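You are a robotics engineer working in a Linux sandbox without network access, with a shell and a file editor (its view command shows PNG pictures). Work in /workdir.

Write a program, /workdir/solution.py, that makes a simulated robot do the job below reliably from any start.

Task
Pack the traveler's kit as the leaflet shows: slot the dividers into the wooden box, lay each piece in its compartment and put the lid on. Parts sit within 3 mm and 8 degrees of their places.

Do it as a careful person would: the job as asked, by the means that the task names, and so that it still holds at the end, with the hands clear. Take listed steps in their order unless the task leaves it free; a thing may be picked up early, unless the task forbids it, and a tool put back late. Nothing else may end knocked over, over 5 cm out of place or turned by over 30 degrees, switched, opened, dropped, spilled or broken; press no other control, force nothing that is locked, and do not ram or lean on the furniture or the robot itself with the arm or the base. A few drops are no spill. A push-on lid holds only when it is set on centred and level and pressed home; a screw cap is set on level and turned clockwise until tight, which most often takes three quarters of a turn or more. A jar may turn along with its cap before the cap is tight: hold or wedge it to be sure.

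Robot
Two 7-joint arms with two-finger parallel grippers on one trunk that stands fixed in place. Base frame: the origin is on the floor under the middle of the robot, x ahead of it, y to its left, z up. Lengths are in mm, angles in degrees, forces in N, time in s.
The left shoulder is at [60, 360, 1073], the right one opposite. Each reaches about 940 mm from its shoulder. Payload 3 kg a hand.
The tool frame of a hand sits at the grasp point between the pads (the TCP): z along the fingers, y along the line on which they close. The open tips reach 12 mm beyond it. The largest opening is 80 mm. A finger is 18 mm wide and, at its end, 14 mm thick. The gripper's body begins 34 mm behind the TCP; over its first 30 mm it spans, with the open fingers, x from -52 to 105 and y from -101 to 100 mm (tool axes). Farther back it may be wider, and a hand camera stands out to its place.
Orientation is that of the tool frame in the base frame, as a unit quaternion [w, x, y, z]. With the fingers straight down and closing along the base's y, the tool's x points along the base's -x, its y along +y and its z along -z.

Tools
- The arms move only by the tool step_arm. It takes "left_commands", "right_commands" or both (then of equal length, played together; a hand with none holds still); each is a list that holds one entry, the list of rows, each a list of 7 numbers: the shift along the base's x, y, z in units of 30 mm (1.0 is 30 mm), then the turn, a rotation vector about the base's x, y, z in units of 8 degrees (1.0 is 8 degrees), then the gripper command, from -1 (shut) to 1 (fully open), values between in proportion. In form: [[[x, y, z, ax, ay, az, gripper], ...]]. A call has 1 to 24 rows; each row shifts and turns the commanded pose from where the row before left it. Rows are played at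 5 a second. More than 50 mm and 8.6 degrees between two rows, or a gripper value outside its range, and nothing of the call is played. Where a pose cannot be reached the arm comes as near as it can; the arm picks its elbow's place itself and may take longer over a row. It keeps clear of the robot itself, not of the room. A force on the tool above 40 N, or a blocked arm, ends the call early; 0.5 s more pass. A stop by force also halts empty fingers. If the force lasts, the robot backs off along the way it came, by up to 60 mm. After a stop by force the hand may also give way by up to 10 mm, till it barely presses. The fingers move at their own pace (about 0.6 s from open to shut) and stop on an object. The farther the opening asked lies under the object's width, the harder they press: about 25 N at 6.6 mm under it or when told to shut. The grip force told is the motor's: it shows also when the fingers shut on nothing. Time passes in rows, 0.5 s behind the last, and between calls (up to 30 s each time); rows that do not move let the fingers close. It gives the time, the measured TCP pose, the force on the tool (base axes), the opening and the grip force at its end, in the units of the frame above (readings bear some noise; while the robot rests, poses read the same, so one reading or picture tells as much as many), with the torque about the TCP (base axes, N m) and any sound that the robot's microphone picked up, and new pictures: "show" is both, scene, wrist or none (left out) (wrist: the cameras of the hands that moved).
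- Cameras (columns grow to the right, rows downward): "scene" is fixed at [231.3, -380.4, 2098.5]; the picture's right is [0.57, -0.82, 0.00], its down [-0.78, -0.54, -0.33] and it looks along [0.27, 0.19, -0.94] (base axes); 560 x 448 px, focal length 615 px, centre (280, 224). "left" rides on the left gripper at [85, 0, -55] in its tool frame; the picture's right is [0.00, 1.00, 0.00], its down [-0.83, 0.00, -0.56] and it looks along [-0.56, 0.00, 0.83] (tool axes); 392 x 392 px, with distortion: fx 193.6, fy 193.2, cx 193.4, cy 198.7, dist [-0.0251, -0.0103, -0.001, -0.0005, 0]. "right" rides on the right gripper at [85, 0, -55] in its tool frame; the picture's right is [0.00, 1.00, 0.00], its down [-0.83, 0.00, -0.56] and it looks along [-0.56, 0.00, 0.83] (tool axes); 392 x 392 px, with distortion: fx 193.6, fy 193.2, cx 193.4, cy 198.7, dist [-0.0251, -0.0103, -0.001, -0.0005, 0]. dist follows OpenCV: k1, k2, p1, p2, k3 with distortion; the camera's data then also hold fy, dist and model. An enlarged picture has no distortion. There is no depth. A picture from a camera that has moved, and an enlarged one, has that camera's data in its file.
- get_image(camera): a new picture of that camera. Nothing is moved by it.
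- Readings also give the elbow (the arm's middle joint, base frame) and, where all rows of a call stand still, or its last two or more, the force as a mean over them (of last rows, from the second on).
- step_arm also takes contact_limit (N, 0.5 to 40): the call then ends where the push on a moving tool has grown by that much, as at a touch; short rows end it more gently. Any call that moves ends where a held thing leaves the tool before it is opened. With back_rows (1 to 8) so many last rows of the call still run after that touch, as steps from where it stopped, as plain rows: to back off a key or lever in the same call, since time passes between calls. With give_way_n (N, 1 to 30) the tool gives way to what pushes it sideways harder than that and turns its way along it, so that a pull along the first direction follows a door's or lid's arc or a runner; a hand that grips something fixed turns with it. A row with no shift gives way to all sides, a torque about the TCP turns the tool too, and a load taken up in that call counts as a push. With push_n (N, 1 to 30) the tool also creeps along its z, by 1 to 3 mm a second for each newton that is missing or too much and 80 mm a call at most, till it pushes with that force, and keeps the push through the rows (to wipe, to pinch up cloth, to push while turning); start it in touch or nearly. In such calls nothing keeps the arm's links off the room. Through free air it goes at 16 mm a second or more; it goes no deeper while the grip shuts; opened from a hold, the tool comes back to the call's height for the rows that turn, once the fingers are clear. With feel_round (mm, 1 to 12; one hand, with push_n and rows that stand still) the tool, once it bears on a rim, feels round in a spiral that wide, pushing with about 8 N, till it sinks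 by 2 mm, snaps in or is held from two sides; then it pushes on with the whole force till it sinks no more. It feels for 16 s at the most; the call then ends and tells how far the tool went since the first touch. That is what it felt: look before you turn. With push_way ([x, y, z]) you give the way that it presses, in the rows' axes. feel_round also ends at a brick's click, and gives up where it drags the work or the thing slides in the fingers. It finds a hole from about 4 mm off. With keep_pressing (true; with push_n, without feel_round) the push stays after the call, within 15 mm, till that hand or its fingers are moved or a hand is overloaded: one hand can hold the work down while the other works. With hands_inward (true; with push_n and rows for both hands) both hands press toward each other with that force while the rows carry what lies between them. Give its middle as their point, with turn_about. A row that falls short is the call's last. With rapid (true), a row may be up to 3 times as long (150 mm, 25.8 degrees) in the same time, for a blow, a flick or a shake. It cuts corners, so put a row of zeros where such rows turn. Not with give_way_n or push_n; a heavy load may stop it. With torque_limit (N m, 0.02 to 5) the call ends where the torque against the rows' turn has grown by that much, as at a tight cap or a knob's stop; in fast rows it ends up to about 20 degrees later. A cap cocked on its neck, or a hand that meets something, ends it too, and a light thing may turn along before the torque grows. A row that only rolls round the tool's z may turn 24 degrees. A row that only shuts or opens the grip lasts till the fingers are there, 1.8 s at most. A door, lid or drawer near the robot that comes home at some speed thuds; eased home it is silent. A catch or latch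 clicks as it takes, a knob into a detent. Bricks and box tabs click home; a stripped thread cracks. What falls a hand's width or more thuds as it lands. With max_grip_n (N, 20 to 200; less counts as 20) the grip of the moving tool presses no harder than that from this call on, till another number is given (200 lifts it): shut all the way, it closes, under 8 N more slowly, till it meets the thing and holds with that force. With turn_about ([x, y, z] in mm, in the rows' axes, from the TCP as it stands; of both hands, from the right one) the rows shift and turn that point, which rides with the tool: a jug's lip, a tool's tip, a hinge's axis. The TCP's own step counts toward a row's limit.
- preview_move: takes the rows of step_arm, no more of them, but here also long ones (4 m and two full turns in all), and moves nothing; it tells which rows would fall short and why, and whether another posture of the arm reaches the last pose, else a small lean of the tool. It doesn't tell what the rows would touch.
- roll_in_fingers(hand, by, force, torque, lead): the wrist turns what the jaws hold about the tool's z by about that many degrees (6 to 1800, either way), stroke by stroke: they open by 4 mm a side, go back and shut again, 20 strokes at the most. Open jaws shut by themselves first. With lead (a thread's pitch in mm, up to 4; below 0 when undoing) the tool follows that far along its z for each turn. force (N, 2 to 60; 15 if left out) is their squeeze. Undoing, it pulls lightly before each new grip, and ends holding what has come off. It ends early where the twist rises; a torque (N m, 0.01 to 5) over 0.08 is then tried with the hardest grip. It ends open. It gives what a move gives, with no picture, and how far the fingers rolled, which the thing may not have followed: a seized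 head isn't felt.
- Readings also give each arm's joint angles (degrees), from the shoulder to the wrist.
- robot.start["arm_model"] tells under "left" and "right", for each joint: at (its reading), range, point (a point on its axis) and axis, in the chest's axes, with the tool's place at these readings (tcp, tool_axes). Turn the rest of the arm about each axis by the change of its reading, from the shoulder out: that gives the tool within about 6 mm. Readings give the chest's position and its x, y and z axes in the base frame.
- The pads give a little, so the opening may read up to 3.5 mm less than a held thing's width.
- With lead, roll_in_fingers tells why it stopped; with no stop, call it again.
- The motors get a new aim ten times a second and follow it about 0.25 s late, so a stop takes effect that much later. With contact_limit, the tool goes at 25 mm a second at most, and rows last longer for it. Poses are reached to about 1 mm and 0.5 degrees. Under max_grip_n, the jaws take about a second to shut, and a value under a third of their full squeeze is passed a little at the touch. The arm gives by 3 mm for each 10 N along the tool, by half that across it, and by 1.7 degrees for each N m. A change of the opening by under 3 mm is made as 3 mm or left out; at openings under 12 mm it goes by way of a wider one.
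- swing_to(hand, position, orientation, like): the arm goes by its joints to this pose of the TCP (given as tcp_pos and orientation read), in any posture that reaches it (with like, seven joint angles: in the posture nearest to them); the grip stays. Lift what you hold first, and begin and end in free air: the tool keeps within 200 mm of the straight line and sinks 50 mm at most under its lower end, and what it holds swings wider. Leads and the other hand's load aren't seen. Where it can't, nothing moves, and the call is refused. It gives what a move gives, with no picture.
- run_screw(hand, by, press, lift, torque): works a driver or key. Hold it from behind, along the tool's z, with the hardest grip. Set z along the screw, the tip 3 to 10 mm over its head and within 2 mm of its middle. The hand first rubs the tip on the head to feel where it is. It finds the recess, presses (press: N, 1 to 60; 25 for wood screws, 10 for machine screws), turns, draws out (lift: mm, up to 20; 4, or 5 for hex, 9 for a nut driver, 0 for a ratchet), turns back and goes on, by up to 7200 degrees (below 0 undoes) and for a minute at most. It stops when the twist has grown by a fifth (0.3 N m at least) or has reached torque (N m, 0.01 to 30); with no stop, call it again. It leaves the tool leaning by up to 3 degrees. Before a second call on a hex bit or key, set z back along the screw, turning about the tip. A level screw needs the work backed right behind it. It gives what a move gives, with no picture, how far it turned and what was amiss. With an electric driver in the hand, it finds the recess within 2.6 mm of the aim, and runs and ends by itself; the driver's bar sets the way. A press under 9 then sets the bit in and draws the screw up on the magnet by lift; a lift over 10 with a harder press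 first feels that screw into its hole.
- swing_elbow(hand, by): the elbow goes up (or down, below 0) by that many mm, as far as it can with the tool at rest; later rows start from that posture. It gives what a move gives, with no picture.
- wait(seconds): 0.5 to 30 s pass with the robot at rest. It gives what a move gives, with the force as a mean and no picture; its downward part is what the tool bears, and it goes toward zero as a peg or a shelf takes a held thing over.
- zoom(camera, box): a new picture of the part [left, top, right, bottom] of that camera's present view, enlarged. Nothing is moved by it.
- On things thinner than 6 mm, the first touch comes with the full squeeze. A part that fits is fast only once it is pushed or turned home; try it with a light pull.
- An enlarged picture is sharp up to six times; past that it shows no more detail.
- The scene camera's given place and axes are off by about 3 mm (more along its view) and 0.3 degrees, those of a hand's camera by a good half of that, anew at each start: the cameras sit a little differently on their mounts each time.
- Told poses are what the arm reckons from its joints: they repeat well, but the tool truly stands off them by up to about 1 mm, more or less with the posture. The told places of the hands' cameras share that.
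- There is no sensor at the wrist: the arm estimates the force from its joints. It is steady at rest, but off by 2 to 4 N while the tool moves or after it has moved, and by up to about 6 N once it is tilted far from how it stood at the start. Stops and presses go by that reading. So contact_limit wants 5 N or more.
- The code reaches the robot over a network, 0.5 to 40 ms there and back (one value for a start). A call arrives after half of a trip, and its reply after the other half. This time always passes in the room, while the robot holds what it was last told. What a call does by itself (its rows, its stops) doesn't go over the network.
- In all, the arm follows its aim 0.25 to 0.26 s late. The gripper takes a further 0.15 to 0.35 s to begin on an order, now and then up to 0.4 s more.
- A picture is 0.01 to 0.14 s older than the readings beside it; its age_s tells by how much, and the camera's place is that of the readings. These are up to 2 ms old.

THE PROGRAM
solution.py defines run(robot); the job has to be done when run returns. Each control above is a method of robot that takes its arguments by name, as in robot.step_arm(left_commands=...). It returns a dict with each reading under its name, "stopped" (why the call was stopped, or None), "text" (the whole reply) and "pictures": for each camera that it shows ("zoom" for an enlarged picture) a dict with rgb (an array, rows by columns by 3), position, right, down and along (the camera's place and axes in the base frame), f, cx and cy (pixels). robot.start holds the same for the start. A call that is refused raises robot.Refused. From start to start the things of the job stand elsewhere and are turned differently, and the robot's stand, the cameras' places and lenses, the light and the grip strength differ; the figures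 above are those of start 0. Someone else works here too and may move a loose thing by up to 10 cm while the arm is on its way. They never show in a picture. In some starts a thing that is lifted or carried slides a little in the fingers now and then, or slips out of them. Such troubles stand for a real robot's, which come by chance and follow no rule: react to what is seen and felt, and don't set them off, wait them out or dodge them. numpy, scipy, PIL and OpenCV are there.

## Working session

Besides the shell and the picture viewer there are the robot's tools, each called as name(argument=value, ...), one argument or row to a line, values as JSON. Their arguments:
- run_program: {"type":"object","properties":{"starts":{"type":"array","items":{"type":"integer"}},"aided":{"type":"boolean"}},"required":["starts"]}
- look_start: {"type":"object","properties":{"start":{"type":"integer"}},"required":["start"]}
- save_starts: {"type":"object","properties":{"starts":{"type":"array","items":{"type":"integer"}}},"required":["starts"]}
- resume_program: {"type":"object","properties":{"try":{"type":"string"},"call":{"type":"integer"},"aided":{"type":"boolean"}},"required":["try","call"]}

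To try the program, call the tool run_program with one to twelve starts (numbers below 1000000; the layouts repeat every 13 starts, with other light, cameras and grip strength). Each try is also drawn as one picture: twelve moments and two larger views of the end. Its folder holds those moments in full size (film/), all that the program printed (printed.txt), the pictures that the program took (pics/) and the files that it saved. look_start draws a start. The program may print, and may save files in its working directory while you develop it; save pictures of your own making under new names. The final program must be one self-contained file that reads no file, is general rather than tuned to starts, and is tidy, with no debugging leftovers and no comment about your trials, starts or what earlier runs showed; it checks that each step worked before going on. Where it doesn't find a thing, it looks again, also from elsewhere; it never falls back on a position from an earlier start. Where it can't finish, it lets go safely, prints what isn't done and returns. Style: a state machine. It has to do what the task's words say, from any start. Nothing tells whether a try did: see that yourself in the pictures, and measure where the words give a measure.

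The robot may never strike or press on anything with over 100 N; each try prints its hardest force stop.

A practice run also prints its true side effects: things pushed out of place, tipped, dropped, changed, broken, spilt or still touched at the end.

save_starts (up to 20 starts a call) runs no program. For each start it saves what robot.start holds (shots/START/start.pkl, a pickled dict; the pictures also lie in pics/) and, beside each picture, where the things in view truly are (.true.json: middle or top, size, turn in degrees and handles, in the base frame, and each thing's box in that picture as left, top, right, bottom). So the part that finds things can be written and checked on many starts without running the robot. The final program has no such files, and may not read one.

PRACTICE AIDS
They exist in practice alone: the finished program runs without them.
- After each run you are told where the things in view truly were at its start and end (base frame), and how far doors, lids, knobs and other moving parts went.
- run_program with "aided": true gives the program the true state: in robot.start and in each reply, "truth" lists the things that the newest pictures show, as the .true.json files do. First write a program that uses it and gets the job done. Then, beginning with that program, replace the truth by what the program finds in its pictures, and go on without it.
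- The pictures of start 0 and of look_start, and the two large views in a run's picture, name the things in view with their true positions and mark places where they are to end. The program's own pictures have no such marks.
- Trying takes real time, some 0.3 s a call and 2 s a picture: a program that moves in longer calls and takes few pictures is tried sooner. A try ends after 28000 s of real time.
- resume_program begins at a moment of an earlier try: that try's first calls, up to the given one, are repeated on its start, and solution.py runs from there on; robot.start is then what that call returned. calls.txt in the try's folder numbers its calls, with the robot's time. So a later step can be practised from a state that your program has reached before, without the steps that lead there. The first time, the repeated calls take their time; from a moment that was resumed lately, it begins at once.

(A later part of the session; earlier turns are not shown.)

```bash
cd /workdir; cat dev/p2.py
```

```text
# ----------------------------------------------------------------------------------- seeing

CAMERA_PLACE = np.array([85.0, 0.0, -55.0])
CAMERA_AXES = np.array([[0, 1, 0], [-0.8264, 0, -0.5632], [-0.5632, 0, 0.8264]])
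GAMMA = 1.5
HUES = {  # hue, its tolerance, least and greatest saturation, in log colour ratios
    "red": (-5, 13, 0.7, 9), "pink": (15, 17, 0.27, 0.72), "wood": (-50, 26, 0.17, 9),
    "yellow": (-67, 11, 0.3, 9), "green": (-145, 18, 0.22, 9), "teal": (180, 17, 0.3, 9),
    "blue": (130, 24, 0.2, 9),
}


def soft_step(value, width):
    return np.clip(0.5 + value / (2 * width), 0, 1)


def hand_blocks(opening):
    """The gripper's body and fingers as blocks (x, y, length, width, bottom, top) in the tool frame."""
    layers = ((-0.3, 15.5, -5, 13), (1, 25, -18, -5), (7, 35, -36, -18))
    fingers = [block(21, outer - inner, high, 0, side * (opening + inner + outer) / 2, low)
               for side in (-1, 1) for inner, outer, low, high in layers]
    return [block(68, 220, -34, bottom=-76), *fingers]


def blocked(eye, points, pose, blocks):
    """Which of the points the blocks at this pose hide from the eye."""
    back = inverse(pose)
    eye, rays = apply(back, eye), apply(back, points) - apply(back, eye)
    rays = np.where(np.abs(rays) < 1e-6, 1e-6, rays)
    hidden = np.zeros(len(points), bool)
    for x, y, length, width, bottom, top in blocks:
        first = (np.array([x - length / 2, y - width / 2, bottom]) - eye) / rays
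        second = (np.array([x + length / 2, y + width / 2, top]) - eye) / rays
        enter, leave = np.minimum(first, second).max(1), np.maximum(first, second).min(1)
        hidden |= (enter + 0.003 < leave) & (enter < 0.993) & (leave > 0)
    return hidden


def in_sight(tool, points, screens):
    """Which points the camera would see, past the (pose, blocks) screens, with the hand at this pose."""
    local = (apply(inverse(tool), points) - CAMERA_PLACE) @ CAMERA_AXES.T
    seen = (np.abs(local[:, :2]) < 0.9 * local[:, 2:]).all(1)
    for pose, blocks in [(tool, hand_blocks(20)), *screens]:
        seen &= ~blocked(apply(tool, CAMERA_PLACE), points, pose, blocks)
    return seen


class View:
    """An enlarged picture of a hand camera, with the state of that hand."""

    def __init__(self, picture, tool, opening, mount, cast):
        self.tool, self.mount, self.cast = tool, mount, cast
        self.screens = [(tool, hand_blocks(opening))]
        self.told = frame(apply(tool, CAMERA_PLACE))  # from the tool's reading, so that camera and fingers agree
        self.told[:3, :3] = np.transpose([picture[axis] for axis in ("right", "down", "along")])
        self.focal, self.centre = picture["f"], np.array([picture["cx"], picture["cy"]]) - 0.5
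        light = np.log(cv2.GaussianBlur(picture["rgb"].astype(np.float32), (0, 0), 0.7) + 12)
        self.tones = np.dstack([light.mean(2), light[..., 0] - light[..., 1], light[..., 2] - light[..., 1]])
        self.size = np.array(self.tones.shape[1::-1])

    def camera(self, mount=None):
        """The camera's pose, corrected by how it truly sits on its mount."""
        seat = self.tool @ frame(CAMERA_PLACE)
        return seat @ (self.mount if mount is None else mount) @ inverse(seat) @ self.told

    def project(self, points, mount=None):
        local = apply(inverse(self.camera(mount)), points)
        return self.focal * local[:, :2] / np.maximum(local[:, 2:], 1e-3) + self.centre

    def shows(self, points, screens=()):
        """Which points lie in the picture, clear of the hand and of the (pose, blocks) screens."""
        pixels = self.project(points)
        seen = ((pixels > 3) & (pixels < self.size - 4)).all(1)
        for pose, blocks in [*self.screens, *screens]:
            seen[seen] = ~blocked(self.camera()[:3, 3], points[seen], pose, blocks)
        return seen

    def sample(self, pixels, image=None):
        image = self.tones if image is None else image
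        count = pixels.size // 2
        rows = np.resize(np.clip(pixels, -9, 9999).astype(np.float32), (count // 1000 + 1, 1000, 2))
        values = cv2.remap(image, rows, None, cv2.INTER_LINEAR, borderMode=cv2.BORDER_REPLICATE)
        return values.reshape(-1, *image.shape[2:])[:count].reshape(pixels.shape[:-1] + image.shape[2:])

    def colour(self, name):
        """For each pixel, how much it is of that colour, from 0 to 1."""
        chroma = self.tones[..., 1:] - self.cast
        saturation = np.linalg.norm(chroma, axis=-1)
        if name in HUES:
            hue, tolerance, least, most = HUES[name]
            off = np.abs(wrap(np.degrees(np.arctan2(chroma[..., 1], chroma[..., 0])) - hue))
            return soft_step(tolerance - off, 5) * soft_step(np.minimum(saturation - least, most - saturation), 0.06)
        grey = np.median(self.tones[saturation <= max(0.12, saturation.min()), 0])
        return soft_step(0.2 - saturation, 0.05) * soft_step(self.tones[..., 0] - grey - 0.25, 0.1)


def table_cast(views):
    """The colour ratios of the bare grey table, which show the camera's cast."""
    points = grid(span(580, 880, 8), span(-480, 220, 8), [TABLE])
    chroma = np.vstack([view.sample(view.project(points[view.shows(points)]))[:, 1:] for view in views])
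    cast = np.median(chroma, axis=0)
    for radius in (0.3, 0.15, 0.1, 0.1):
        cast = np.median(chroma[np.linalg.norm(chroma - cast, axis=1) < radius], axis=0)
    return cast


def edge_profiles(view, pixels, normals, reach, golden):
    """How sharply the picture changes along each normal, and its brightness, at every half pixel within reach."""
    steps = np.arange(-reach - 1, reach + 1.1, 0.5)
    across = pixels[:, None] + steps[:, None] * normals[:, None]
    along = normals[:, None, ::-1] * [1, -1]
    tones = sum(view.sample(across + side * along) for side in (-1.5, 0, 1.5)) / 3
    change = (tones[:, 4:] - tones[:, :-4]) * np.float32([1.0, 1.3, 1.3])
    change = np.maximum(-1.5 * change[..., 2], 0) if golden else np.linalg.norm(change, axis=-1)
    return np.stack([np.maximum(change - 0.8 * cv2.blur(change, (21, 1)), 0), tones[:, 2:-2, 0], change], -1)


def facing(edges, eye):
    sight = unit(eye - edges[:, :3])
    return np.maximum((edges[:, 6:9] * sight).sum(1), (edges[:, 9:] * sight).sum(1)) > 0.06


def edge_evidence(views, edges, place, values, screens, radius, golden):
    """Edge profiles at the model's visible edge points, and how each value shifts these points."""
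    profiles, slopes = [], []
    for view in views:
        pose, mount = place(view, values)
        points = apply(pose, edges[:, :3])
        keep = facing(edges, apply(inverse(pose), view.camera()[:3, 3])) & view.shows(points, screens(pose))
        if not keep.any():
            continue
        pixels = view.project(points[keep], mount)
        tangents = view.project(apply(pose, edges[keep, :3] + 0.1 * edges[keep, 3:6]), mount) - pixels
        normals = unit(tangents)[:, ::-1] * [1, -1]
        columns = []
        for nudge in np.eye(len(values)) * 0.01:
            pose, mount = place(view, values + nudge)
            columns.append(((view.project(apply(pose, edges[keep, :3]), mount) - pixels) * normals).sum(1) / 0.01)
        slopes.append(np.column_stack(columns))
        profiles.append(edge_profiles(view, pixels, normals, radius, golden))
    if not slopes:
        return np.zeros(0), np.zeros(0)
    return np.vstack(profiles), np.vstack(slopes)


def best_shift(profiles, slopes, ranges):
    """The change of the values, within their ranges, that lays most model points on edges."""
    random = np.random.default_rng(0)
    strength = profiles / (profiles + 0.06)
    count, middle = len(profiles), profiles.shape[1] // 2
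    scale = np.minimum(np.sqrt((slopes ** 2).mean(0)) * ranges, middle / 2)
    trials = random.uniform(-1, 1, (2500, len(ranges)))
    trials[0] = 0
    for blur in np.geomspace(max(scale.max() / 10, 1.0), 0.6, 5):
        smooth = cv2.GaussianBlur(strength, (0, 1), 2 * blur)
        index = np.rint(2 * (trials * ranges) @ slopes.T).astype(int) + middle
        scores = smooth[np.arange(count), np.clip(index, 0, 2 * middle)].mean(1)
        best = trials[np.argsort(-scores)[:60]]
        spread = random.normal(size=(1200, len(ranges))) * np.minimum(blur / np.maximum(scale, 1e-6), 0.4)
        trials = np.clip(np.vstack([best, np.tile(best, (20, 1)) + spread]), -1, 1)
    return best[0] * ranges


def align(views, edges, place, ranges, screens=lambda pose: (), golden=False):
    """Finds the values for which place(view, values) -> (pose, mount) lays the edges on the pictures.

    Returns them with the share of the visible edge points that the pictures bear out.
    """
    ranges = np.asarray(ranges, float)
    values = np.zeros(len(ranges))
    for radius, share in ((60, 1.0), (24, 0.25)):
        profiles, slopes = edge_evidence(views, edges, place, values, screens, radius, golden)
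        if len(slopes) < 10:
            return values, 0.0
        values += best_shift(profiles[..., 0], slopes, share * ranges)
    for radius in (3, 2, 2):
        profiles, slopes = edge_evidence(views, edges, place, values, screens, radius, golden)
        if len(slopes) < 10:
            return values, 0.0
        sharpness, light, change = profiles.transpose(2, 0, 1)
        strength = sharpness.max(1) / (sharpness.max(1) + 0.06)
        change = change * np.exp(GAMMA * (light - light[:, :1]))  # in log tones an edge shifts to its dark side
        peaks = np.maximum(change - 0.7 * change.max(1, keepdims=True), 0) + 1e-9
        offsets = peaks @ np.linspace(-radius, radius, peaks.shape[1]) / peaks.sum(1)
        change = np.zeros(len(values))
        for _ in range(4):
            weights = strength ** 2 / (1 + ((offsets - slopes @ change) / 0.6) ** 2)
            stiffness = 4 / ranges ** 2
            change = np.linalg.solve(slopes.T @ (slopes * weights[:, None]) + np.diag(stiffness),
                                     slopes.T @ (weights * offsets) - stiffness * values)
        values += change
    scale = views[0].focal / np.linalg.norm((views[0].camera() - place(views[0], values)[0])[:3, 3])
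    borne = (np.abs(offsets - slopes @ change) < np.clip(0.55 * scale, 1, 1.5)) & (strength > 0.33)
    stakes = slopes[:, :2] ** 2
    return values, float(min(borne.mean(), 2 * (borne @ stakes / stakes.sum(0)).min()))


CELL = 2.0
CORNER = np.array([480.0, -720.0])
SHAPE = (280, 560)


def cell_points(z):
    return at_height(grid(np.arange(SHAPE[0]), np.arange(SHAPE[1])) * CELL + CORNER, z)


def cells_of(points):
    """The index of the cells in which the points lie."""
    cells = np.rint((points[..., :2] - CORNER) / CELL).astype(int).clip(0, np.array(SHAPE) - 1)
    return cells[..., 0], cells[..., 1]


def paint(raster, outline, value, corner=CORNER, cell=CELL):
    corners = np.rint((outline[:, :2] - corner)[:, ::-1] / cell * 16).astype(np.int32)
    return cv2.fillPoly(raster, [corners], float(value), shift=4)


def footprint(name, pose, margin=0.0):
    return apply(pose, at_height(KINDS[name].outline(margin), 0))[:, :2]


def corners_of(name, pose):
    outline = KINDS[name].outline()
    return apply(pose, np.vstack([at_height(outline, 0), at_height(outline, KINDS[name].size[2])]))


def colour_map(views, colour, z):
    """How much of that colour the pictures show in each cell of the level plane at z."""
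    points = cell_points(z)
    total, count = np.zeros((2, len(points)), np.float32)
    for view in views:
        seen = view.shows(points)
        total[seen] += view.sample(view.project(points[seen]), view.colour(colour))
        count += seen
    return (total / np.maximum(count, 1)).reshape(SHAPE)


def search(views, kind, allowed, base=TABLE):
    """The level pose, with its middle in an allowed cell, at which the patches match best, and the match."""
    maps = {colour: colour_map(views, colour, base + kind.face) for colour in {p[1] for p in kind.patches}}
    half = int(max(np.linalg.norm(p[0], axis=1).max() for p in kind.patches) / CELL) + 2
    best = (-np.inf, None)
    for yaw in np.arange(0, kind.turn, 3 if kind.size[0] > 100 else 7.5) if kind.turn else [0.0]:
        match = 0
        for colour, plane in maps.items():
            weights = np.zeros((2 * half + 1,) * 2, np.float32)
            for outline, _, weight in [p for p in kind.patches if p[1] == colour]:
                paint(weights, apply(frame(yaw=yaw), at_height(outline, 0)), weight, -half * CELL)
            for weight in set(np.unique(weights)) - {0}:
                weights[weights == weight] /= (weights == weight).sum()
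            match = match + cv2.filter2D(plane, -1, weights, borderType=cv2.BORDER_CONSTANT)
        match = np.where(allowed, match, -9)
        cell = np.unravel_index(match.argmax(), SHAPE)
        if match[cell] > best[0]:
            best = float(match[cell]), frame((*(CORNER + CELL * np.array(cell)), base), yaw)
    return best[1], best[0]


def border(plane, starts, yaws, sideways):
    """The line through one of the starts past which the plane's value rises most.

    It is given as a pose whose x points across the line, at one of the yaws.
    """
    best = (-np.inf, None)
    for yaw in yaws:
        offsets = apply(frame(yaw=yaw), grid([-10, -6, -2, 2, 6, 10], sideways, [0]))[:, :2]
        values = plane[cells_of(starts[:, None] + offsets)].reshape(len(starts), 2, -1).mean(2)
        rise = values[:, 1] - values[:, 0]
        if rise.max() > best[0]:
            best = float(rise.max()), frame((*starts[rise.argmax()], TABLE), yaw)
    return best[1]


def box_model(fittings):
    """The edges and blocks of the box with these dividers in it."""
    edges, blocks = [KINDS["box"].edges], list(WALLS)
    for name in fittings:
        place, length = PLACES[name], KINDS[name].size[0]
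        top = rim(oblong(length, 3), 22, 4).reshape(-1, 4, 3) @ place[:3, :3].T
        edges.append(top.reshape(-1, 12) + np.pad(place[:3, 3], (0, 9)))
        blocks.append(block(*np.abs(place[:2, :2] @ (length, 3)), FLOOR + 22, *place[:2, 3]))
    return np.vstack(edges), blocks


def fit(views, name, pose, shift=4.0, turn=4.0, rise=0.0, lean=0.0, screens=(), fittings=()):
    """The pose near the given one that fits the pictures best, and how well it does.

    shift and lean may be pairs: along and across the thing, and lengthwise and sideways.
    """
    edges, own = box_model(fittings) if name == "box" else (KINDS[name].edges, [])
    ranges = np.array([*np.broadcast_to(shift, 2), rise, turn, *np.broadcast_to(lean, 2)], float)
    middle = upper_face(pose) if lies_flat(pose) else frame((0, 0, KINDS[name].face))

    def place(_, values):
        change = np.zeros(6)
        change[ranges > 0] = values
        return pose @ middle @ frame(change[:3], *change[3:]) @ inverse(middle), None

    values, quality = align(views, edges, place, ranges[ranges > 0], lambda at: [(at, own), *screens],
                            KINDS[name].golden)
    return place(None, values)[0], quality


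def exposed(views, name, pose, screens):
    """How far a fit at that pose can be trusted: less and less as more of the thing would be out of sight."""
    edges = KINDS[name].edges
    top = apply(pose, edges[edges[:, 11] > 0, :3])
    return min(1.0, np.mean([view.shows(top, screens).mean() for view in views]) / 0.9) ** 2


def traces(view, name, pose):
    """Where a thing's edges show in the picture, and which way they run there."""
    edges = KINDS[name].edges
    edges = edges[facing(edges, apply(inverse(pose), view.camera()[:3, 3]))]
    pixels = view.project(apply(pose, edges[:, :3]))
    return pixels, unit(view.project(apply(pose, edges[:, :3] + edges[:, 3:6])) - pixels)


def accounted_for(views, name, pose, others):
    """The share of a thing's edges that, at this pose, would only be those of the other things."""
    shares = []
    for view in views:
        pixels, ways = traces(view, name, pose)
        known, known_ways = map(np.vstack, zip(*(traces(view, *other) for other in others.items())))
        off = pixels[:, None] - known
        along, across = (np.abs((off * way).sum(-1)) for way in (known_ways, known_ways[:, ::-1] * [1, -1]))
        shares.append(((along < 5) & (across < 2) & (np.abs(ways @ known_ways.T) > 0.97)).any(1).mean())
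    return np.mean(shares)


def best_of(fits, views, name, screens):
    """The best of these (pose, quality) fits, with the quality that is left once hidden parts are allowed for."""
    fits = [(pose, quality * exposed(views, name, pose, screens)) for pose, quality in fits]
    return max(fits, key=lambda found: found[1])


def fit_held(views, name, tool, held):
    """Like fit for a thing in the jaws, where it can only slide and pivot between the pads. Poses are the tool's."""
    ranges = [6, 6, 6, 1.2, 4 if name == "lid" else 0.5]

    def place(_, values):
        return tool @ frame((values[0], values[3], values[1]), 0, values[2]) @ held @ frame(yaw=values[4]), None

    values, quality = align(views, KINDS[name].edges, place, ranges, golden=KINDS[name].golden)
    return inverse(tool) @ place(None, values)[0], quality


def balance(heights, along):
    """The height of the middle, and the slope, at which a beam comes to rest on the ground heights along it."""
    slopes = span(-0.4, 0.4, 0.02)
    middles = np.array([(heights - slope * along).max(-1) for slope in slopes])
    return middles.min(0), slopes[middles.argmin(0)]


def come_to_rest(length, pose, ground):
    """How a long thing lies if it is let down from this pose onto the ground, given as a height for each cell."""
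    pose, along = laid_on(0, pose), span(-length / 2, length / 2, 2)
    height, slope = balance(ground[cells_of(apply(pose, grid(along, [0], [0])))], along)
    return shifted(pose, height * UP) @ frame(pitch=-np.degrees(np.arctan(slope)))


def flat_spots(views, length, start, ground):
    """The likeliest poses of a flat divider near the start: two long edges with an even band between."""
    def strength(first, second):
        change = np.linalg.norm(first - second, axis=-1)
        return (change / (change + 0.1)).mean(-1)

    steps, along = grid(span(-60, 60, 12), span(-90, 90, 2), span(-50, 50, 2)), np.linspace(-0.47, 0.47, 16) * length
    middles, yaws = apply(start, at_height(steps[:, :2], 0)), yaw_of(start) + steps[:, 2]
    lines = middles[:, None] + along[:, None] * heading(yaws)[:, None]
    heights, slopes = balance(cv2.dilate(ground, np.ones((5, 5)))[cells_of(lines)], along)
    lines[..., 2] = heights[:, None] + 3 + slopes[:, None] * along
    for view in views:
        sides = [lines + side * heading(yaws + 90)[:, None] for side in (-13, -8.5, 8.5, 13)]
        tones = [view.sample(view.project(side.reshape(-1, 3))).reshape(lines.shape) for side in sides]
        merit = np.minimum(strength(*tones[:2]), strength(*tones[2:])) - strength(*tones[1:3])
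        for _ in range(5):
            best = merit.argmax()
            merit[(np.abs(steps - steps[best]) < (20, 9, 7)).all(1)] = -1
            face = frame(lines[best].mean(0), yaws[best], -np.degrees(np.arctan(slopes[best])))
            yield face @ inverse(upper_face(frame(roll=90)))


def fit_flat(views, name, pose, screens):
    """Like fit for a flat divider and a rough guess; its notches tell which way round it lies."""
    def notched(pose):
        lines = [apply(pose, grid(span(x - 5, x + 5, 0.4), [upper_face(pose)[1, 3]], [z])) for x, z in NOTCHES[name]]
        return sum(np.ptp(view.sample(view.project(line))[:, 0]) for view in views for line in lines)

    for ranges in ((16, 6), 4, 8, (6, 25)), (4, 2, 3, (2, 10)):
        pose, quality = fit(views, name, pose, *ranges, screens)
    turns = [frame((0, 0, 11), yaw, pitch) @ frame((0, 0, -11)) for yaw, pitch in grid((0, 180), (0, 180))]
    return max((pose @ turn for turn in turns), key=notched), quality


def rummage(views, name, start, ground, screens):
    """The poses, each with its fit, at which a thing that fell from the start pose onto the ground may lie."""
    kind, tries = KINDS[name], []
    if name in DIVIDERS or name == "key":
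        for x, y in grid((-16, 0, 16), (-32, -16, 0, 16, 32)):
            for length in (kind.size[0], 20):  # its ends may have caught on something or not
                guess = come_to_rest(length, start @ frame((x, y, 0)), ground)
                tries += [fit(views, name, guess @ frame(yaw=yaw), 9, 10, 4, (4, 0), screens)
                          for yaw in np.arange(0, kind.turn, 180)]
    if name in DIVIDERS:
        leaning = [pose @ frame((0, 0, 22), roll=roll) @ frame((0, 0, -22))
                   for pose, _ in sorted(tries, key=lambda found: -found[1])[:5] for roll in (-50, 50)]
        guesses = [*flat_spots(views, kind.size[0], start, ground), *leaning]
        return tries + [fit_flat(views, name, guess, screens) for guess in guesses]
    near = paint(np.zeros(SHAPE, np.uint8), disc(220, *start[:2, 3]), 1) > 0
    support = cv2.dilate(ground, np.ones((15, 15)))
    for base in TABLE + np.array([0, 10, 22, 38]):
        guess = search(views, kind, near & (ground < base + 7) & (support > base - 9), base)[0]
        lean = 12, 0 if name == "key" else 12
        tries.append(fit(views, name, guess, 7, 8 if kind.turn else 0, 7, lean, screens))
    return tries


def end_sign(views, name, pose, screens=()):
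    """Above 0 if the pictures show the thing lying this way round, below 0 if the other way, else 0."""
    def evidence(at):
        if name == "stamp box":  # the stamp at +x is the bluer one
            lines = [grid(span(5, 16, 1), span(-9, 9, 1), [16])]
            measure = lambda tones: tones[:, 2].mean() + 0.5 * tones[:, 1].mean()
        else:
            lines = KINDS[name].marks
            measure = lambda tones: np.abs(tones[4:] - 2 * tones[2:-2] + tones[:-4]).mean()
        values = [measure(view.sample(view.project(apply(at, line)))) for view in views for line in lines
                  if view.shows(apply(at, line), screens).all()]
        return np.mean(values) if values else np.nan
    return float(np.nan_to_num(evidence(pose) - evidence(pose @ frame(yaw=180))))


def seal_turn(view, pose):
    """By how much a tin's seal is turned from this pose, told by the lobes of its wax."""
    rays = heading(np.arange(360))[:, None] * np.arange(18.8, 14, -0.1)[:, None] + (0, 0, 13.7)
    tones = view.sample(view.project(apply(pose, rays.reshape(-1, 3)))).reshape(360, -1, 3)
    saturation = np.linalg.norm(tones[..., 1:] - view.cast, axis=-1)
    wax = np.maximum.accumulate(saturation > np.percentile(saturation, [15, 85]).mean(), axis=1)
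    likeness = np.fft.rfft(wax.sum(1)) * np.fft.rfft(SEAL).conj()
    likeness[:3] = 0  # size, centring and slant say nothing about the turn
    return float(np.fft.irfft(likeness).argmax())


def seal_relief(view, pose, radius):
    """The lines pressed into a tin's seal, as seen from straight above and nearly free of the lighting."""
    steps = span(-radius, radius, 0.2)
    tones = view.sample(view.project(apply(pose, grid(steps, steps, [15])))).reshape(len(steps), -1, 3)
    slope = np.sqrt((cv2.Sobel(tones, -1, 1, 0) ** 2 + cv2.Sobel(tones, -1, 0, 1) ** 2).sum(-1))
    slope /= slope + cv2.GaussianBlur(slope, (0, 0), 4) + 1e-6
    return cv2.GaussianBlur(slope, (0, 0), 1) - cv2.GaussianBlur(slope, (0, 0), 3)


def seal_moved(first, second, held):
    """Whether a tin, held at that pose in the tool frame, has turned or slid between two views."""
    now, turns = seal_relief(second, second.tool @ held, 15), np.arange(-12, 13)
    before = [seal_relief(first, first.tool @ held @ frame(yaw=turn), 9) for turn in turns]
    matches = np.array([cv2.matchTemplate(now, relief, cv2.TM_CCOEFF_NORMED) for relief in before])
    turn, *cell = np.unravel_index(matches.argmax(), matches.shape)
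    return abs(turns[turn]) > 3 or np.linalg.norm(np.subtract(cell, matches.shape[1] // 2)) * 0.2 > 2


def identify(views, name, pose, shift, screens=()):
    """Like fit, but also finds which way round the thing lies."""
    if "tin" in name:
        for _ in range(2):
            pose, _ = fit(views, name, pose, shift, 0, screens=screens)
            pose = pose @ frame(yaw=seal_turn(views[0], pose))
        return fit(views, name, pose, 2, 0, screens=screens)
    if name == "key":
        tries = [fit(views, name, pose @ frame(yaw=yaw), shift, 8, screens=screens) for yaw in (0, 180)]
        return fit(views, name, best_of(tries, views, name, screens)[0], 3, 2, screens=screens)
    pose, quality = fit(views, name, pose, shift, 8 if KINDS[name].turn else 0, screens=screens)
    return pose @ frame(yaw=180 * (end_sign(views, name, pose, screens) < 0)), quality


def calibrate(views, name, pose):
    """From pictures of one thing with the hand turned differently: its pose and how the camera truly sits."""
    def place(_, values):
        return pose @ frame((*values[:2], 0), values[2]), frame(values[3:6], *values[6:])

    own = WALLS if name == "box" else []
    values, quality = align(views, KINDS[name].edges, place, [5, 5, 2, 7, 7, 7, 0.5, 0.5, 0.5], lambda at: [(at, own)])
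    return *place(None, values), quality
```

```bash
cd /workdir; cat dev/p4.py
```

```text
# ----------------------------------------------------------------------------------- an arm

PICTURE = 392
ELBOW_LEAN = {"left": 0.0, "right": -8.0}
LEFT_UPRIGHT = (29, 17, 0, 110, 0, 53, 29)  # the joint angles of an easy posture with the fingers down
CARRY = TABLE + RIM + 24
TURN_STEP = 7.5
OUT_OF_REACH = "out of reach"


class Setback(Exception):
    """A step did not work; the job may still go on after a new look."""


class Arm:
    """One arm with its gripper and its camera."""

    def __init__(self, robot, hand):
        self.robot, self.hand = robot, hand
        self.lens = robot.start["pictures"][hand]
        self.mount, self.cast, self.calibrated = np.eye(4), np.zeros(2), False
        self.wall = -np.inf  # the y of the wall on the right, once it has been seen
        self.read(robot.start)
        self.aim, self.opening, self.aim_known, self.at_rest = self.pose, 80.0, True, True

    def read(self, reply):
        w, x, y, z = reply[f"{self.hand}_orientation"]
        self.pose = frame(reply[f"{self.hand}_tcp_pos"])
        self.pose[:3, :3] = Rotation.from_quat([x, y, z, w]).as_matrix()
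        self.width = reply[f"{self.hand}_width"]
        self.joints = reply[f"{self.hand}_joint angles"]

    def heed(self, reply):
        """Takes in the reply to a move, and returns why the move ended early, if it did."""
        self.read(reply)
        self.at_rest = False
        reason = reply["stopped"] or (OUT_OF_REACH if OUT_OF_REACH in reply["text"] else None)
        if reason:
            self.aim, self.aim_known = self.pose, False
            if "left the tool" in reason:
                raise Setback("the held thing slipped out of the fingers")
        return reason

    def play(self, poses, **options):
        """Leads the tool through the poses, and returns why it was stopped, if it was."""
        rows = []
        for a, b in zip([self.aim, *poses], poses):
            shift = b[:3, 3] - a[:3, 3]
            parts = int(np.linalg.norm(shift) / 49) + 1
            rows += [[*shift / 30 / parts, *turn_from(a, b) / 8 / parts, self.opening / 40 - 1]] * parts
        for first in range(0, len(rows), 24):
            commands = {f"{self.hand}_commands": [np.round(rows[first:first + 24], 5).tolist()]}
            stopped = self.heed(self.robot.step_arm(**commands, **options))
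            if stopped:
                return stopped
        self.aim = poses[-1]
        return None

    def path(self, goal, step, turn):
        """Poses on the straight way to the goal that keep the last joint within its range."""
        start, hand = self.aim, self.hand
        twist = bearing(hand, goal[:3, 3]) - winding(hand, goal) - bearing(hand, start[:3, 3]) + winding(hand, start)
        first, last = swing_of(start), swing_of(goal)
        turned_back = rotation_matrix(-twist * UP) @ last
        carried = np.linalg.norm(turned_back - first) < np.linalg.norm(last - first) / 2  # keeps a load level
        lean = (turned_back if carried else last) - first
        way = goal[:3, 3] - start[:3, 3]
        count = int(np.ceil(1.25 * max(np.linalg.norm(way) / step, np.hypot(twist, np.linalg.norm(lean)) / turn, 0.1)))
        shares = np.linspace(0, 1, count + 1)[1:]
        poses = []
        for share in shares - 0.25 * np.sin(2 * np.pi * shares) / (2 * np.pi):
            pose = upright(*start[:3, 3] + share * way, twist_of(start) + share * twist)
            swing = rotation_matrix(carried * share * twist * UP) @ (first + share * lean)
            pose[:3, :3] = rotation_matrix(swing) @ pose[:3, :3]
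            poses.append(pose)
        return poses

    def in_bounds(self, tool):
        """The pose, drawn in till it lies well within reach and clear of the wall."""
        way = wrist_of(self.hand, tool)[0] - SHOULDERS[self.hand]
        excess = np.linalg.norm(way[:2]) - np.sqrt((UPPER_ARM + FOREARM - 6) ** 2 - way[2] ** 2)
        tool = shifted(tool, -max(excess, 0) * unit(way * [1, 1, 0]))
        return shifted(tool, (0, max(self.wall + 4 - apply(tool, hand_points(80))[:, 1].min(), 0), 0))

    def follow(self, poses):
        stopped = self.play(poses)
        miss = inverse(poses[-1]) @ self.pose
        if stopped == OUT_OF_REACH and np.linalg.norm([*miss[:3, 3], *rotation_vector(miss[:3, :3])]) < 3:
            return
        if stopped:
            raise Setback(f"the {self.hand} arm was stopped: {stopped}")

    def move(self, goal, step=40.0, turn=TURN_STEP):
        """A move through free air, straight unless a turn on the way would swing the hand out of bounds."""
        poses = self.path(goal, step, turn)
        if np.linalg.norm(turn_from(self.aim, goal)) > 5:
            poses[:-1] = map(self.in_bounds, poses[:-1])
        self.follow(poses)
        if not self.aim_known:
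            self.aim_known = True
            miss = self.pose[:3, 3] - self.aim[:3, 3]
            twist = turn_from(self.aim, self.pose)
            self.aim = shifted(self.aim, miss - miss.clip(-0.4, 0.4))
            self.aim[:3, :3] = rotation_matrix(twist - twist.clip(-0.3, 0.3)) @ self.aim[:3, :3]

    def touch(self, goal, force=8.0, step=4.0):
        """A slow straight move that ends where it meets something; returns how far short of the goal."""
        way = unit(goal[:3, 3] - self.aim[:3, 3])
        for _ in range(2):  # the force is only an estimate, so a touch counts once it is felt again
            if not self.play(self.path(goal, step, 2.0), contact_limit=force):
                break
            self.aim = shifted(goal, way * ((self.pose[:3, 3] - goal[:3, 3]) @ way))
        return float((goal[:3, 3] - self.pose[:3, 3]) @ way)

    def press(self, goal, force):
        """Presses down with that force, and keeps it up on the way to the goal."""
        poses = [self.aim] * 5 + self.path(goal, 4.0, 3.0) + [goal] * 2
        if self.play(poses, push_n=force, push_way=[0, 0, -1]) == OUT_OF_REACH:  # which cuts such a call short
            self.play(self.path(shifted(goal, (self.pose[2, 3] - 1 - goal[2, 3]) * UP), 4.0, 3.0), contact_limit=20)
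        self.aim, self.aim_known = self.pose, False

    def rise(self, by, step=20.0):
        self.move(shifted(self.aim, by * UP), step)

    def grip(self, opening, rows=1):
        self.opening = min(opening, 80.0)
        self.play([self.aim] * rows)
        return self.width

    def swing(self, goal, like):
        """Goes to the goal by the joints, into the posture most like these angles."""
        x, y, z, w = Rotation.from_matrix(goal[:3, :3]).as_quat()
        stopped = self.heed(self.robot.swing_to(hand=self.hand, position=goal[:3, 3].tolist(),
                                                orientation=[w, x, y, z], like=np.float64(like).tolist()))
        if stopped:
            raise Setback(f"the {self.hand} arm was stopped: {stopped}")
        self.aim = goal

    def roll(self, by):
        self.follow([self.aim @ frame(yaw=yaw) for yaw in span(0, by, TURN_STEP)[1:]])

    def tuck_elbow(self):
        """Turning the tool swings the elbow out sideways; this brings it back, leaning a little off the wall."""
        change = ELBOW_LEAN[self.hand] - self.joints[2]
        if abs(change) > 9:
            with suppress(self.robot.Refused):
                self.swing(self.aim, self.joints + change * np.array([-0.8, 0, 1, 0, -0.8, 0, 0.4]))

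    def travel(self, goal, step=40.0):
        """Goes up clear of everything, across and down to the goal; turns only well away from wall and leaflet."""
        if lean_of(self.aim) > 60:
            if self.aim[2, 1] > 0:
                self.roll(180)
            self.swing(upright(*self.aim[:3, 3], 0), LEFT_UPRIGHT)
        start = self.aim
        level = max(aloft(start)[2, 3], aloft(goal)[2, 3], min(start[2, 3], goal[2, 3]))
        stops = [shifted(pose, max(level - pose[2, 3], 0) * UP) for pose in (start, goal)]
        if np.linalg.norm(turn_from(start, goal)) > 12:
            inner = [eased(pose, EASY_LEAN if self.hand == "right" else 90) for pose in stops]
            for pose in inner:
                pose[:2, 3] = min(pose[0, 3], 810), max(pose[1, 3], self.wall + 200)
            stops[1:1] = inner
        for stop in stops:
            if not np.allclose(stop, self.aim, atol=1e-3):
                poses = self.path(stop, step, TURN_STEP)
                for leg in np.array_split(poses, len(poses) // 14 + 1):
                    self.move(self.in_bounds(leg[-1]), step)
                    self.tuck_elbow()
        if not np.allclose(goal, self.aim, atol=1e-3):
            self.move(goal, step)

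    def look(self, points=None, margin=0.15):
        """A picture enlarged so that the points just fit in, or the whole view."""
        low, side = np.zeros(2), PICTURE
        if points is not None:
            local = (apply(inverse(self.pose), points) - CAMERA_PLACE) @ CAMERA_AXES.T
            pixels = self.lens["f"] * local[:, :2] / np.maximum(local[:, 2:], 1) + [self.lens["cx"], self.lens["cy"]]
            pixels = pixels.clip(0, PICTURE)
            side = int(np.clip(np.ptp(pixels, axis=0).max() * (1 + 2 * margin), PICTURE / 6, PICTURE))
            low = ((pixels.min(0) + pixels.max(0) - side) / 2).clip(0, PICTURE - side)
        return self.zoom(*low, side)

    def zoom(self, left, top, side):
        if not self.at_rest:  # a picture is a little older than the readings beside it
            self.heed(self.robot.wait(seconds=0.5))
            self.at_rest = True
        box = [int(left), int(top), int(left) + side, int(top) + side]
        picture = self.robot.zoom(camera=self.hand, box=box)["pictures"]["zoom"]
        return View(picture, self.pose, self.width, self.mount, self.cast)


def aloft(tool):
    """The pose raised, if need be, till the hand and what it may hold pass over the box."""
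    lowest = min(apply(tool, hand_points(40))[:, 2].min() - 5, lowest_tip(tool) - 12)
    return shifted(tool, max(CARRY - lowest, 0) * UP)
```

```bash
cd /workdir; sed -n 1,380p dev/p5.py
```

```text
# ---------------------------------------------------------------------------------- the job

PARK = {"left": (430, 430, 1050), "right": (480, -340, 1020)}
OUTLOOKS = [[(568, 37, 1085, 38), (673, -161, 1085, 18), (705, -382, 1085, -2)],
            [(560, 110, 1050, 25), (690, -40, 1050, 0), (720, -230, 1050, 10), (690, -380, 1050, -25)]]
SEARCH_ORDER = ["lid", "divider rest", "pink tickets", "stamp box", "teal tape", "red tape", "tree tin",
                "manila tags", "key rest", "bee tin"]
OFFER = frame((600, 30, 1010), -150, 0, -90)  # how the left hand holds a fallen divider out to the right one
REST_SLOTS, REST_FLOOR, KEY_BED = (34, 0, -34), 4, 11
UNDER_RIM = 30.0
SEEN = 0.45
MOST_SETBACKS, MOST_ATTEMPTS = 25, 16


def sideways(name, off):
    """How far a divider's worse end lies beside its slot."""
    return abs(off[1, 3]) + abs(off[1, 0]) * KINDS[name].size[0] / 2


def seated(name, held):
    """A thing's pose in the tool frame once the pads have centred and squared it."""
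    held = held.copy()
    if not KINDS[name].round and name != "lid":
        held = held @ frame(yaw=-wrap(np.degrees(np.arctan2(held[1, 0], held[1, 1])), 90))
    held[1, 3] = 0
    return held


class Packer:
    """The job as a state machine: each state is a method that returns the next one."""

    def __init__(self, robot):
        self.left, self.right = Arm(robot, "left"), Arm(robot, "right")
        self.arms = {"left": self.left, "right": self.right}
        self.arm = self.left
        self.world = None
        self.todo, self.unchecked, self.passed = list(PLACES), [], set()
        self.arranged, self.box_goal, self.to_clear = False, None, []
        self.name = self.move = self.deliver = None  # the thing at hand, its move and the state that ends this
        self.held = self.first_sight = self.taken_at = None
        self.left_at = {}  # where each thing last left the fingers
        self.hitches = 0  # setbacks since the held thing was taken
        self.setbacks, self.attempts, self.corrections, self.doubts = Counter(), Counter(), Counter(), Counter()

    # ---- moving and looking

    def park(self):
        self.arm.travel(upright(*PARK[self.arm.hand], 0))

    def use(self, hand):
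        if self.arm is not self.arms[hand]:
            self.park()
            self.arm = self.arms[hand]

    def vantage(self, point, height, beyond=45.0):
        """An upright pose within reach and clear of the wall from which the camera sees the point from above."""
        shoulder, yaw = SHOULDERS[self.arm.hand], bearing(self.arm.hand, point)
        far = np.linalg.norm(point[:2] - shoulder[:2])
        radius = min(far + beyond, 770)
        x, y, _ = shoulder + radius * heading(yaw)
        y = max(y, self.world.wall + 130)
        return upright(x, y, TABLE + max(height, 1.4 * (far - radius + 85) - 55), yaw)

    def screens(self, name):
        """What may hide part of that thing: the box, the dividers and a piece that lies on it."""
        hiding = ["box", *DIVIDERS, *self.on_top(name)]
        return [(pose, KINDS[other].blocks) for other, pose in self.world.poses.items()
                if other != name and other in hiding]

    def masked(self, view):
        """The view, less what the hand holds."""
        if self.held is not None:
            view.screens.append((self.arm.pose @ self.held, KINDS[self.name].blocks))
        return view

    def require(self, name, quality, claim="where it was"):
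        """Insists that a fit bears the claim out; each time it did not, a little less will do."""
        if quality < SEEN - 0.06 * min(self.doubts[name], 3):
            self.doubts[name] += 1
            raise Setback(f"the {name} is not {claim}")

    def packed(self):
        return [name for name in PLACES if name not in self.todo]

    def on_top(self, name):
        return [top for top in self.packed() if LIES_ON.get(top) == name]

    def set_box(self, pose):
        self.world.poses["box"] = laid_on(TABLE, pose)
        self.world.poses.update({name: self.world.place(name) for name in self.packed()})

    def check_box(self, shift=6.0, turn=3.0, leniency=-0.1):
        """Measures the box anew; returns its pose as the camera sees it."""
        fittings = [name for name in self.packed() if name in DIVIDERS]
        view = self.masked(self.arm.look())
        pose, quality = fit([view], "box", self.world.poses["box"], shift, turn, 2, fittings=fittings)
        self.require("box", quality + leniency)
        self.set_box(pose)
        return pose

    def box_stands(self):
        """Whether the box still stands on the table, about where it did."""
        try:
            self.check_box()
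        except Setback:
            return False
        return True

    def calibrate_on(self, name, pose):
        """Finds how the camera sits on its mount; returns the pictures and the thing's pose."""
        spot = self.vantage(pose[:3, 3], 150, beyond=0)
        views = []
        for turn in (-50, 40, 130):
            self.arm.travel(upright(*spot[:2, 3], TABLE + 150, bearing(self.arm.hand, spot[:3, 3]) + turn))
            views.append(self.arm.look(corners_of(name, pose), 0.05))
        rough = [fit([view], name, pose, 14, 4, 6)[0] for view in views]
        pose = frame((*np.median([p[:2, 3] for p in rough], axis=0), pose[2, 3]), yaw_of(rough[1]))
        pose, mount, quality = calibrate(views, name, pose)
        if quality < 0.6:
            raise Setback(f"the {self.arm.hand} camera could not be checked on the {name}")
        self.arm.mount[:], self.arm.calibrated = mount, True
        return views, pose

    def find_borders(self, views):
        """Finds the table's wooden trim, in front and at the wall, and the foot of the leaflet."""
        self.right.cast[:] = table_cast(views)
        wood, white = colour_map(views, "wood", TABLE), colour_map(views, "white", TABLE)
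        near = border(wood, grid(span(500, 640, 2), [-150]), span(168, 192, 1), span(-250, 250, 10))
        right = border(wood, grid([720], span(-700, -440, 2)), [yaw_of(near) + 90], span(-130, 130, 5))
        far = border(white, grid(span(880, 1020, 2), span(-260, -60, 20)), span(-12, 12, 1), span(-170, 170, 5))
        self.world = World({}, {"near": near, "right": right, "far": far})
        self.right.wall = self.world.wall

    def find_box(self, views, before):
        """The box's pose, the right way round; before is where it last stood, if that is known."""
        fittings = [name for name in self.packed() if name in DIVIDERS]
        box, _ = search(views, KINDS["box"], self.world.inset > 0)
        box, quality = fit(views, "box", box, 14, 6, 4, fittings=fittings if before is None else ())
        if quality < SEEN:
            raise Setback("the box was not found")
        box = laid_on(TABLE, box)
        if before is not None:
            return same_way(box, before)
        close, box = self.calibrate_on("box", box)
        return box @ frame(yaw=180 * (end_sign(close, "box", box, [(box, WALLS)]) < 0))

    def find_dividers(self, views, rest, names):
        """Which of these dividers stand in which slot of their rest."""
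        best = (0, {})
        for turned in (rest, rest @ frame(yaw=90)):
            fits = {(name, slot): fit(views, name, turned @ frame((0, slot, REST_FLOOR)), 7, 3)
                    for name in names for slot in REST_SLOTS}
            for slots in itertools.permutations(REST_SLOTS, len(names)):
                chosen = {name: fits[name, slot] for name, slot in zip(names, slots)}
                merit = sum(chosen[name][1] * (1 + rank / 100) for rank, name in enumerate(names))  # last ones first
                best = max(best, (merit, chosen), key=lambda entry: entry[0])
        return {name: pose for name, (pose, quality) in best[1].items() if quality > SEEN - 0.05}

    def find_things(self, views, wanted, known):
        """Looks for each thing where it is known to have been, then all over the table."""
        poses, free = self.world.poses, np.uint8(self.world.inset > 0)
        paint(free, footprint("box", poses["box"], 8), 0)

        def confirm(name, guess, least):
            pose, quality = fit(views, name, guess, 6, 6 if KINDS[name].turn else 0)
            if quality > least:
                poses[name] = pose
                paint(free, footprint(name, pose, 10), 0)
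            return quality > least

        names = [name for name in SEARCH_ORDER if name in wanted or "rest" in name]
        stayed = [name for name in names if name in known and confirm(name, laid_on(TABLE, known[name]), 0.55)]
        for name in [name for name in names if name not in stayed]:
            untried = free.copy()
            for _ in range(3):
                guess, match = search(views, KINDS[name], untried > 0)
                if match < 0.3 or confirm(name, guess, 0.25):
                    break
                paint(untried, footprint(name, guess, 10), 0)
        dividers = [name for name in DIVIDERS if name in wanted]
        if dividers and "divider rest" in poses:
            poses.update(self.find_dividers(views, poses["divider rest"], dividers))
        if "key" in wanted and "key rest" in poses:  # too thin to be seen from afar; a close look comes later
            set_aside = "key" in known and known["key"][2, 3] < TABLE + 3 and self.name != "key"
            poses["key"] = known["key"] if set_aside else shifted(poses["key rest"], KEY_BED * UP)

    def find_stray(self, name, last):
        """Looks closely from two sides round where a thing was last; it may have fallen on top of others."""
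        last, views = laid_on(TABLE, last), []
        area = apply(last, at_height(disc(KINDS[name].size[0] + 170), 0))
        for side in (-45, 45):
            self.arm.travel(self.vantage(apply(last, (0, side, 0)), 190))
            views.append(self.masked(self.arm.look(area, 0)))
        others, screens = self.world.without(name), self.screens(name)
        tries = rummage(views, name, last, np.maximum(others.relief(0) - 2, TABLE), screens)
        tries = [(pose, quality - accounted_for(views, name, pose, others.poses)) for pose, quality in tries]
        pose, quality = best_of(tries, views, name, screens)
        if quality > SEEN:
            self.world.poses[name] = laid_on(TABLE, pose) if pose[2, 3] < TABLE + 3 and lean_of(pose) < 4 else pose

    def pinpoint(self, name, guess):
        """Looks closely at a thing, and wider if it lies well off the guess; returns its pose and fit."""
        screens = self.screens(name)
        view = self.arm.look(corners_of(name, guess), 0.25 if name in PIECES else 0.1)
        if lies_flat(guess):
            return fit([view], name, guess, 5, 3, screens=screens)
        if name in DIVIDERS and inside(self.world.poses["box"], guess):  # the walls hide its ends
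            return fit([view], name, guess, (0, 6), 8, screens=screens)
        first = best_of([identify([view], name, guess, 7, screens)], [view], name, screens)
        if name not in PIECES or first[1] > 0.8:
            return first
        view = self.arm.look(corners_of(name, guess), 0.6)
        nearby = paint(np.zeros(SHAPE, np.uint8), apply(guess, at_height(oblong(36, 36), 0)), 1)
        found = same_way(search([view], KINDS[name], nearby > 0, guess[2, 3])[0], guess)
        tries = [identify([view], name, start, 12, screens) for start in (guess, found)]
        second = best_of(tries, [view], name, screens)
        return first if first[1] > second[1] else second

    def inspect(self, name):
        """Goes to where a thing was last seen and finds how it lies."""
        self.arm.travel(self.vantage(self.world.poses[name][:3, 3], 140 if name in PIECES else 170))
        pose, quality = self.pinpoint(name, self.world.poses[name])
        self.require(name, quality)
        self.world.poses[name] = pose

    def sight_held(self, guess):
        """A view of the held thing, and its pose in the tool frame as seen there."""
        arm, name = self.arm, self.name
        view = arm.look(corners_of(name, arm.pose @ guess), 0.2)
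        seen, quality = fit_held([view], name, arm.pose, guess)
        self.require(name, quality + 0.1, "seen in the fingers")
        return view, seen

    def follow_piece(self):
        """Takes note if the held piece has slid. Its depth is seen with a steady error, so only a change counts."""
        first_view, first = self.first_sight
        view, seen = self.sight_held(first)
        slip = seen @ inverse(first)
        if "tin" in self.name:  # it only fits into its compartment as it was taken
            if self.doubts["seal"] < 3 and seal_moved(first_view, view, self.held):
                self.doubts["seal"] += 1
                raise Setback(f"the {self.name} has moved in the fingers")
        elif np.linalg.norm(slip[:3, 3]) > 1.5 or abs(rotation_vector(slip[:3, :3])[1]) > 3:
            self.held = seated(self.name, slip @ self.held)

    def follow_divider(self):
        """Takes note where the held divider's end is, right under the camera; returns how far it has sunk."""
        arm, (length, _, height), sunk = self.arm, KINDS[self.name].size, 0.0
        end = np.array([np.sign(self.held[0, 0]) * length / 2, 0, height])
        for window in (16, 7):
            view = arm.look(apply(arm.pose @ self.held, end + grid([-window, window], [0], [0])), 0.2)
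            seen, quality = fit_held([view], self.name, arm.pose, self.held)
            if quality > SEEN - 0.1:
                along, _, sunk = apply(seen, end) - apply(self.held, end)
                self.held = shifted(self.held, (along, 0, 0))
        return sunk

    def line_up(self):
        """Brings the held divider over its slots. False if it hangs so low that it keeps pushing the box along."""
        for _ in range(2):
            self.check_box(9)
            place = self.place_of_held()
            off = inverse(place) @ self.arm.pose @ self.held
            self.held = self.held @ frame((-off[0, 3], 0, 0))  # lengthwise the walls have centred it
            if sideways(self.name, off) < 2.5:
                return True
            self.arm.move(self.tool_for(place, UNDER_RIM))
        return False

    def sight_place(self, name):
        """A packed thing's place as the camera sees it; that of a piece is told by the walls right round it."""
        box = self.check_box()
        if name in PIECES:
            view = self.arm.look(apply(box @ frame((*PLACES[name][:2, 3], RIM)), at_height(oblong(96, 80), 0)), 0.05)
            closer, quality = fit([view], "box", box, 3, 0, fittings=DIVIDERS)
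            box = closer if quality > SEEN else box
        return box @ PLACES[name]

    def tool_for(self, place, height=0.0, turn=0.0):
        """The tool's pose with the held thing so high over its place, and turned."""
        return place @ frame((0, 0, height), turn) @ inverse(self.held)

    def place_of_held(self):
        """The held thing's place, the way round that was planned."""
        places = [self.world.place(self.name) @ frame(yaw=yaw) for yaw in own_turns(self.name)]
        return min(places, key=lambda place: abs(wrap(yaw_of(place) - yaw_of(self.move.leave @ self.held))))

    def let_go(self, opening):
        self.world.poses[self.name] = self.left_at[self.name] = self.arm.pose @ self.held
        self.held = None
        self.arm.grip(opening, 3)

    def set_down(self):
        """Returns the held thing to where it was taken."""
        arm = self.arm
        for aside in (0, 1.2, -1.2):
            spot = self.taken_at @ frame((0, aside, 0))
            self.arm.travel(shifted(spot, 20 * UP), 25)
            if arm.touch(spot, 8) < 4:
                break
        self.let_go(self.move.opening)

    def done_with(self, name):
        """Counts a thing as packed but not yet checked; before the lid goes on, all pieces are checked again."""
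        self.todo.remove(name)
        self.unchecked.insert(0, name)
        if self.todo == ["lid"]:
            self.unchecked += [other for other in PIECES[::-1] if other not in (name, "teal tape")]
        self.set_box(self.world.poses["box"])

    def not_done(self, name):
        self.unchecked = []
        self.passed.discard(name)
        self.todo = [other for other in PLACES if other in self.todo or other == name]

    # ---- states

    def begin(self):
        self.use("right")
        return self.survey

    def survey(self):
        """Finds the table's borders and all things that are not yet packed."""
        if self.held is None:
            self.use("right")
            self.arm.opening = 80
        name, known, views = self.name, self.world.poses if self.world else {}, []
        wanted = [other for other in self.todo if self.held is None or other != name]
        for outlooks in OUTLOOKS:
            for outlook in outlooks:
                self.arm.travel(upright(*outlook))
                views.append(self.masked(self.arm.zoom(78, 0, 230)))
            if not known:
                self.find_borders(views)
            box = self.find_box(views, known.get("box"))
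            if not known:  # more exactly, now that the camera's mount is known
                self.find_borders(views)
            self.world.poses = {}
            self.set_box(box)
            self.find_things(views, wanted, known)
            for other in [other for other in wanted if other in known and other in (name, *DIVIDERS)]:
                if other in DIVIDERS and other in self.left_at:
                    self.find_stray(other, self.left_at[other])
                elif other == "key" or other not in self.world.poses:
                    self.find_stray(other, known[other])
                elif other == name != "lid" and self.setbacks[name] > 2:  # it may not lie as things do at first
                    self.find_stray(name, self.world.poses[name])
            known = {**known, **self.world.poses}
            missing = [other for other in wanted if other not in self.world.poses]
            if not missing:
                break
        else:
            self.world.poses = known
            raise Setback(f"the {missing[0]} was not found")
        if "long divider" in wanted:
            self.inspect("long divider")
        self.arranged = False
        if self.held is None:
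            return self.choose
        within_reach = np.isfinite(strain(self.arm.hand, self.tool_for(self.place_of_held())))
        return self.deliver if within_reach and self.hitches < 3 else self.put_back

    def choose(self):
        """Picks the next step and the thing for it."""
        if self.unchecked:
            return self.verify
        if not self.todo:
            return self.finish
        if not self.arranged:
            self.arranged, self.box_goal, self.to_clear = True, None, []
            if not self.world.serves(self.todo, 2):
                plan = self.world.box_goal(self.todo) or self.world.box_goal(self.todo[:1])
                self.box_goal, self.to_clear = plan or (None, [])
        if self.box_goal is not None and not self.to_clear:
            return self.slide_box
        clearing = bool(self.to_clear)
        self.name = self.to_clear.pop(0) if clearing else self.todo[0]
        self.attempts[self.name] += 1
```

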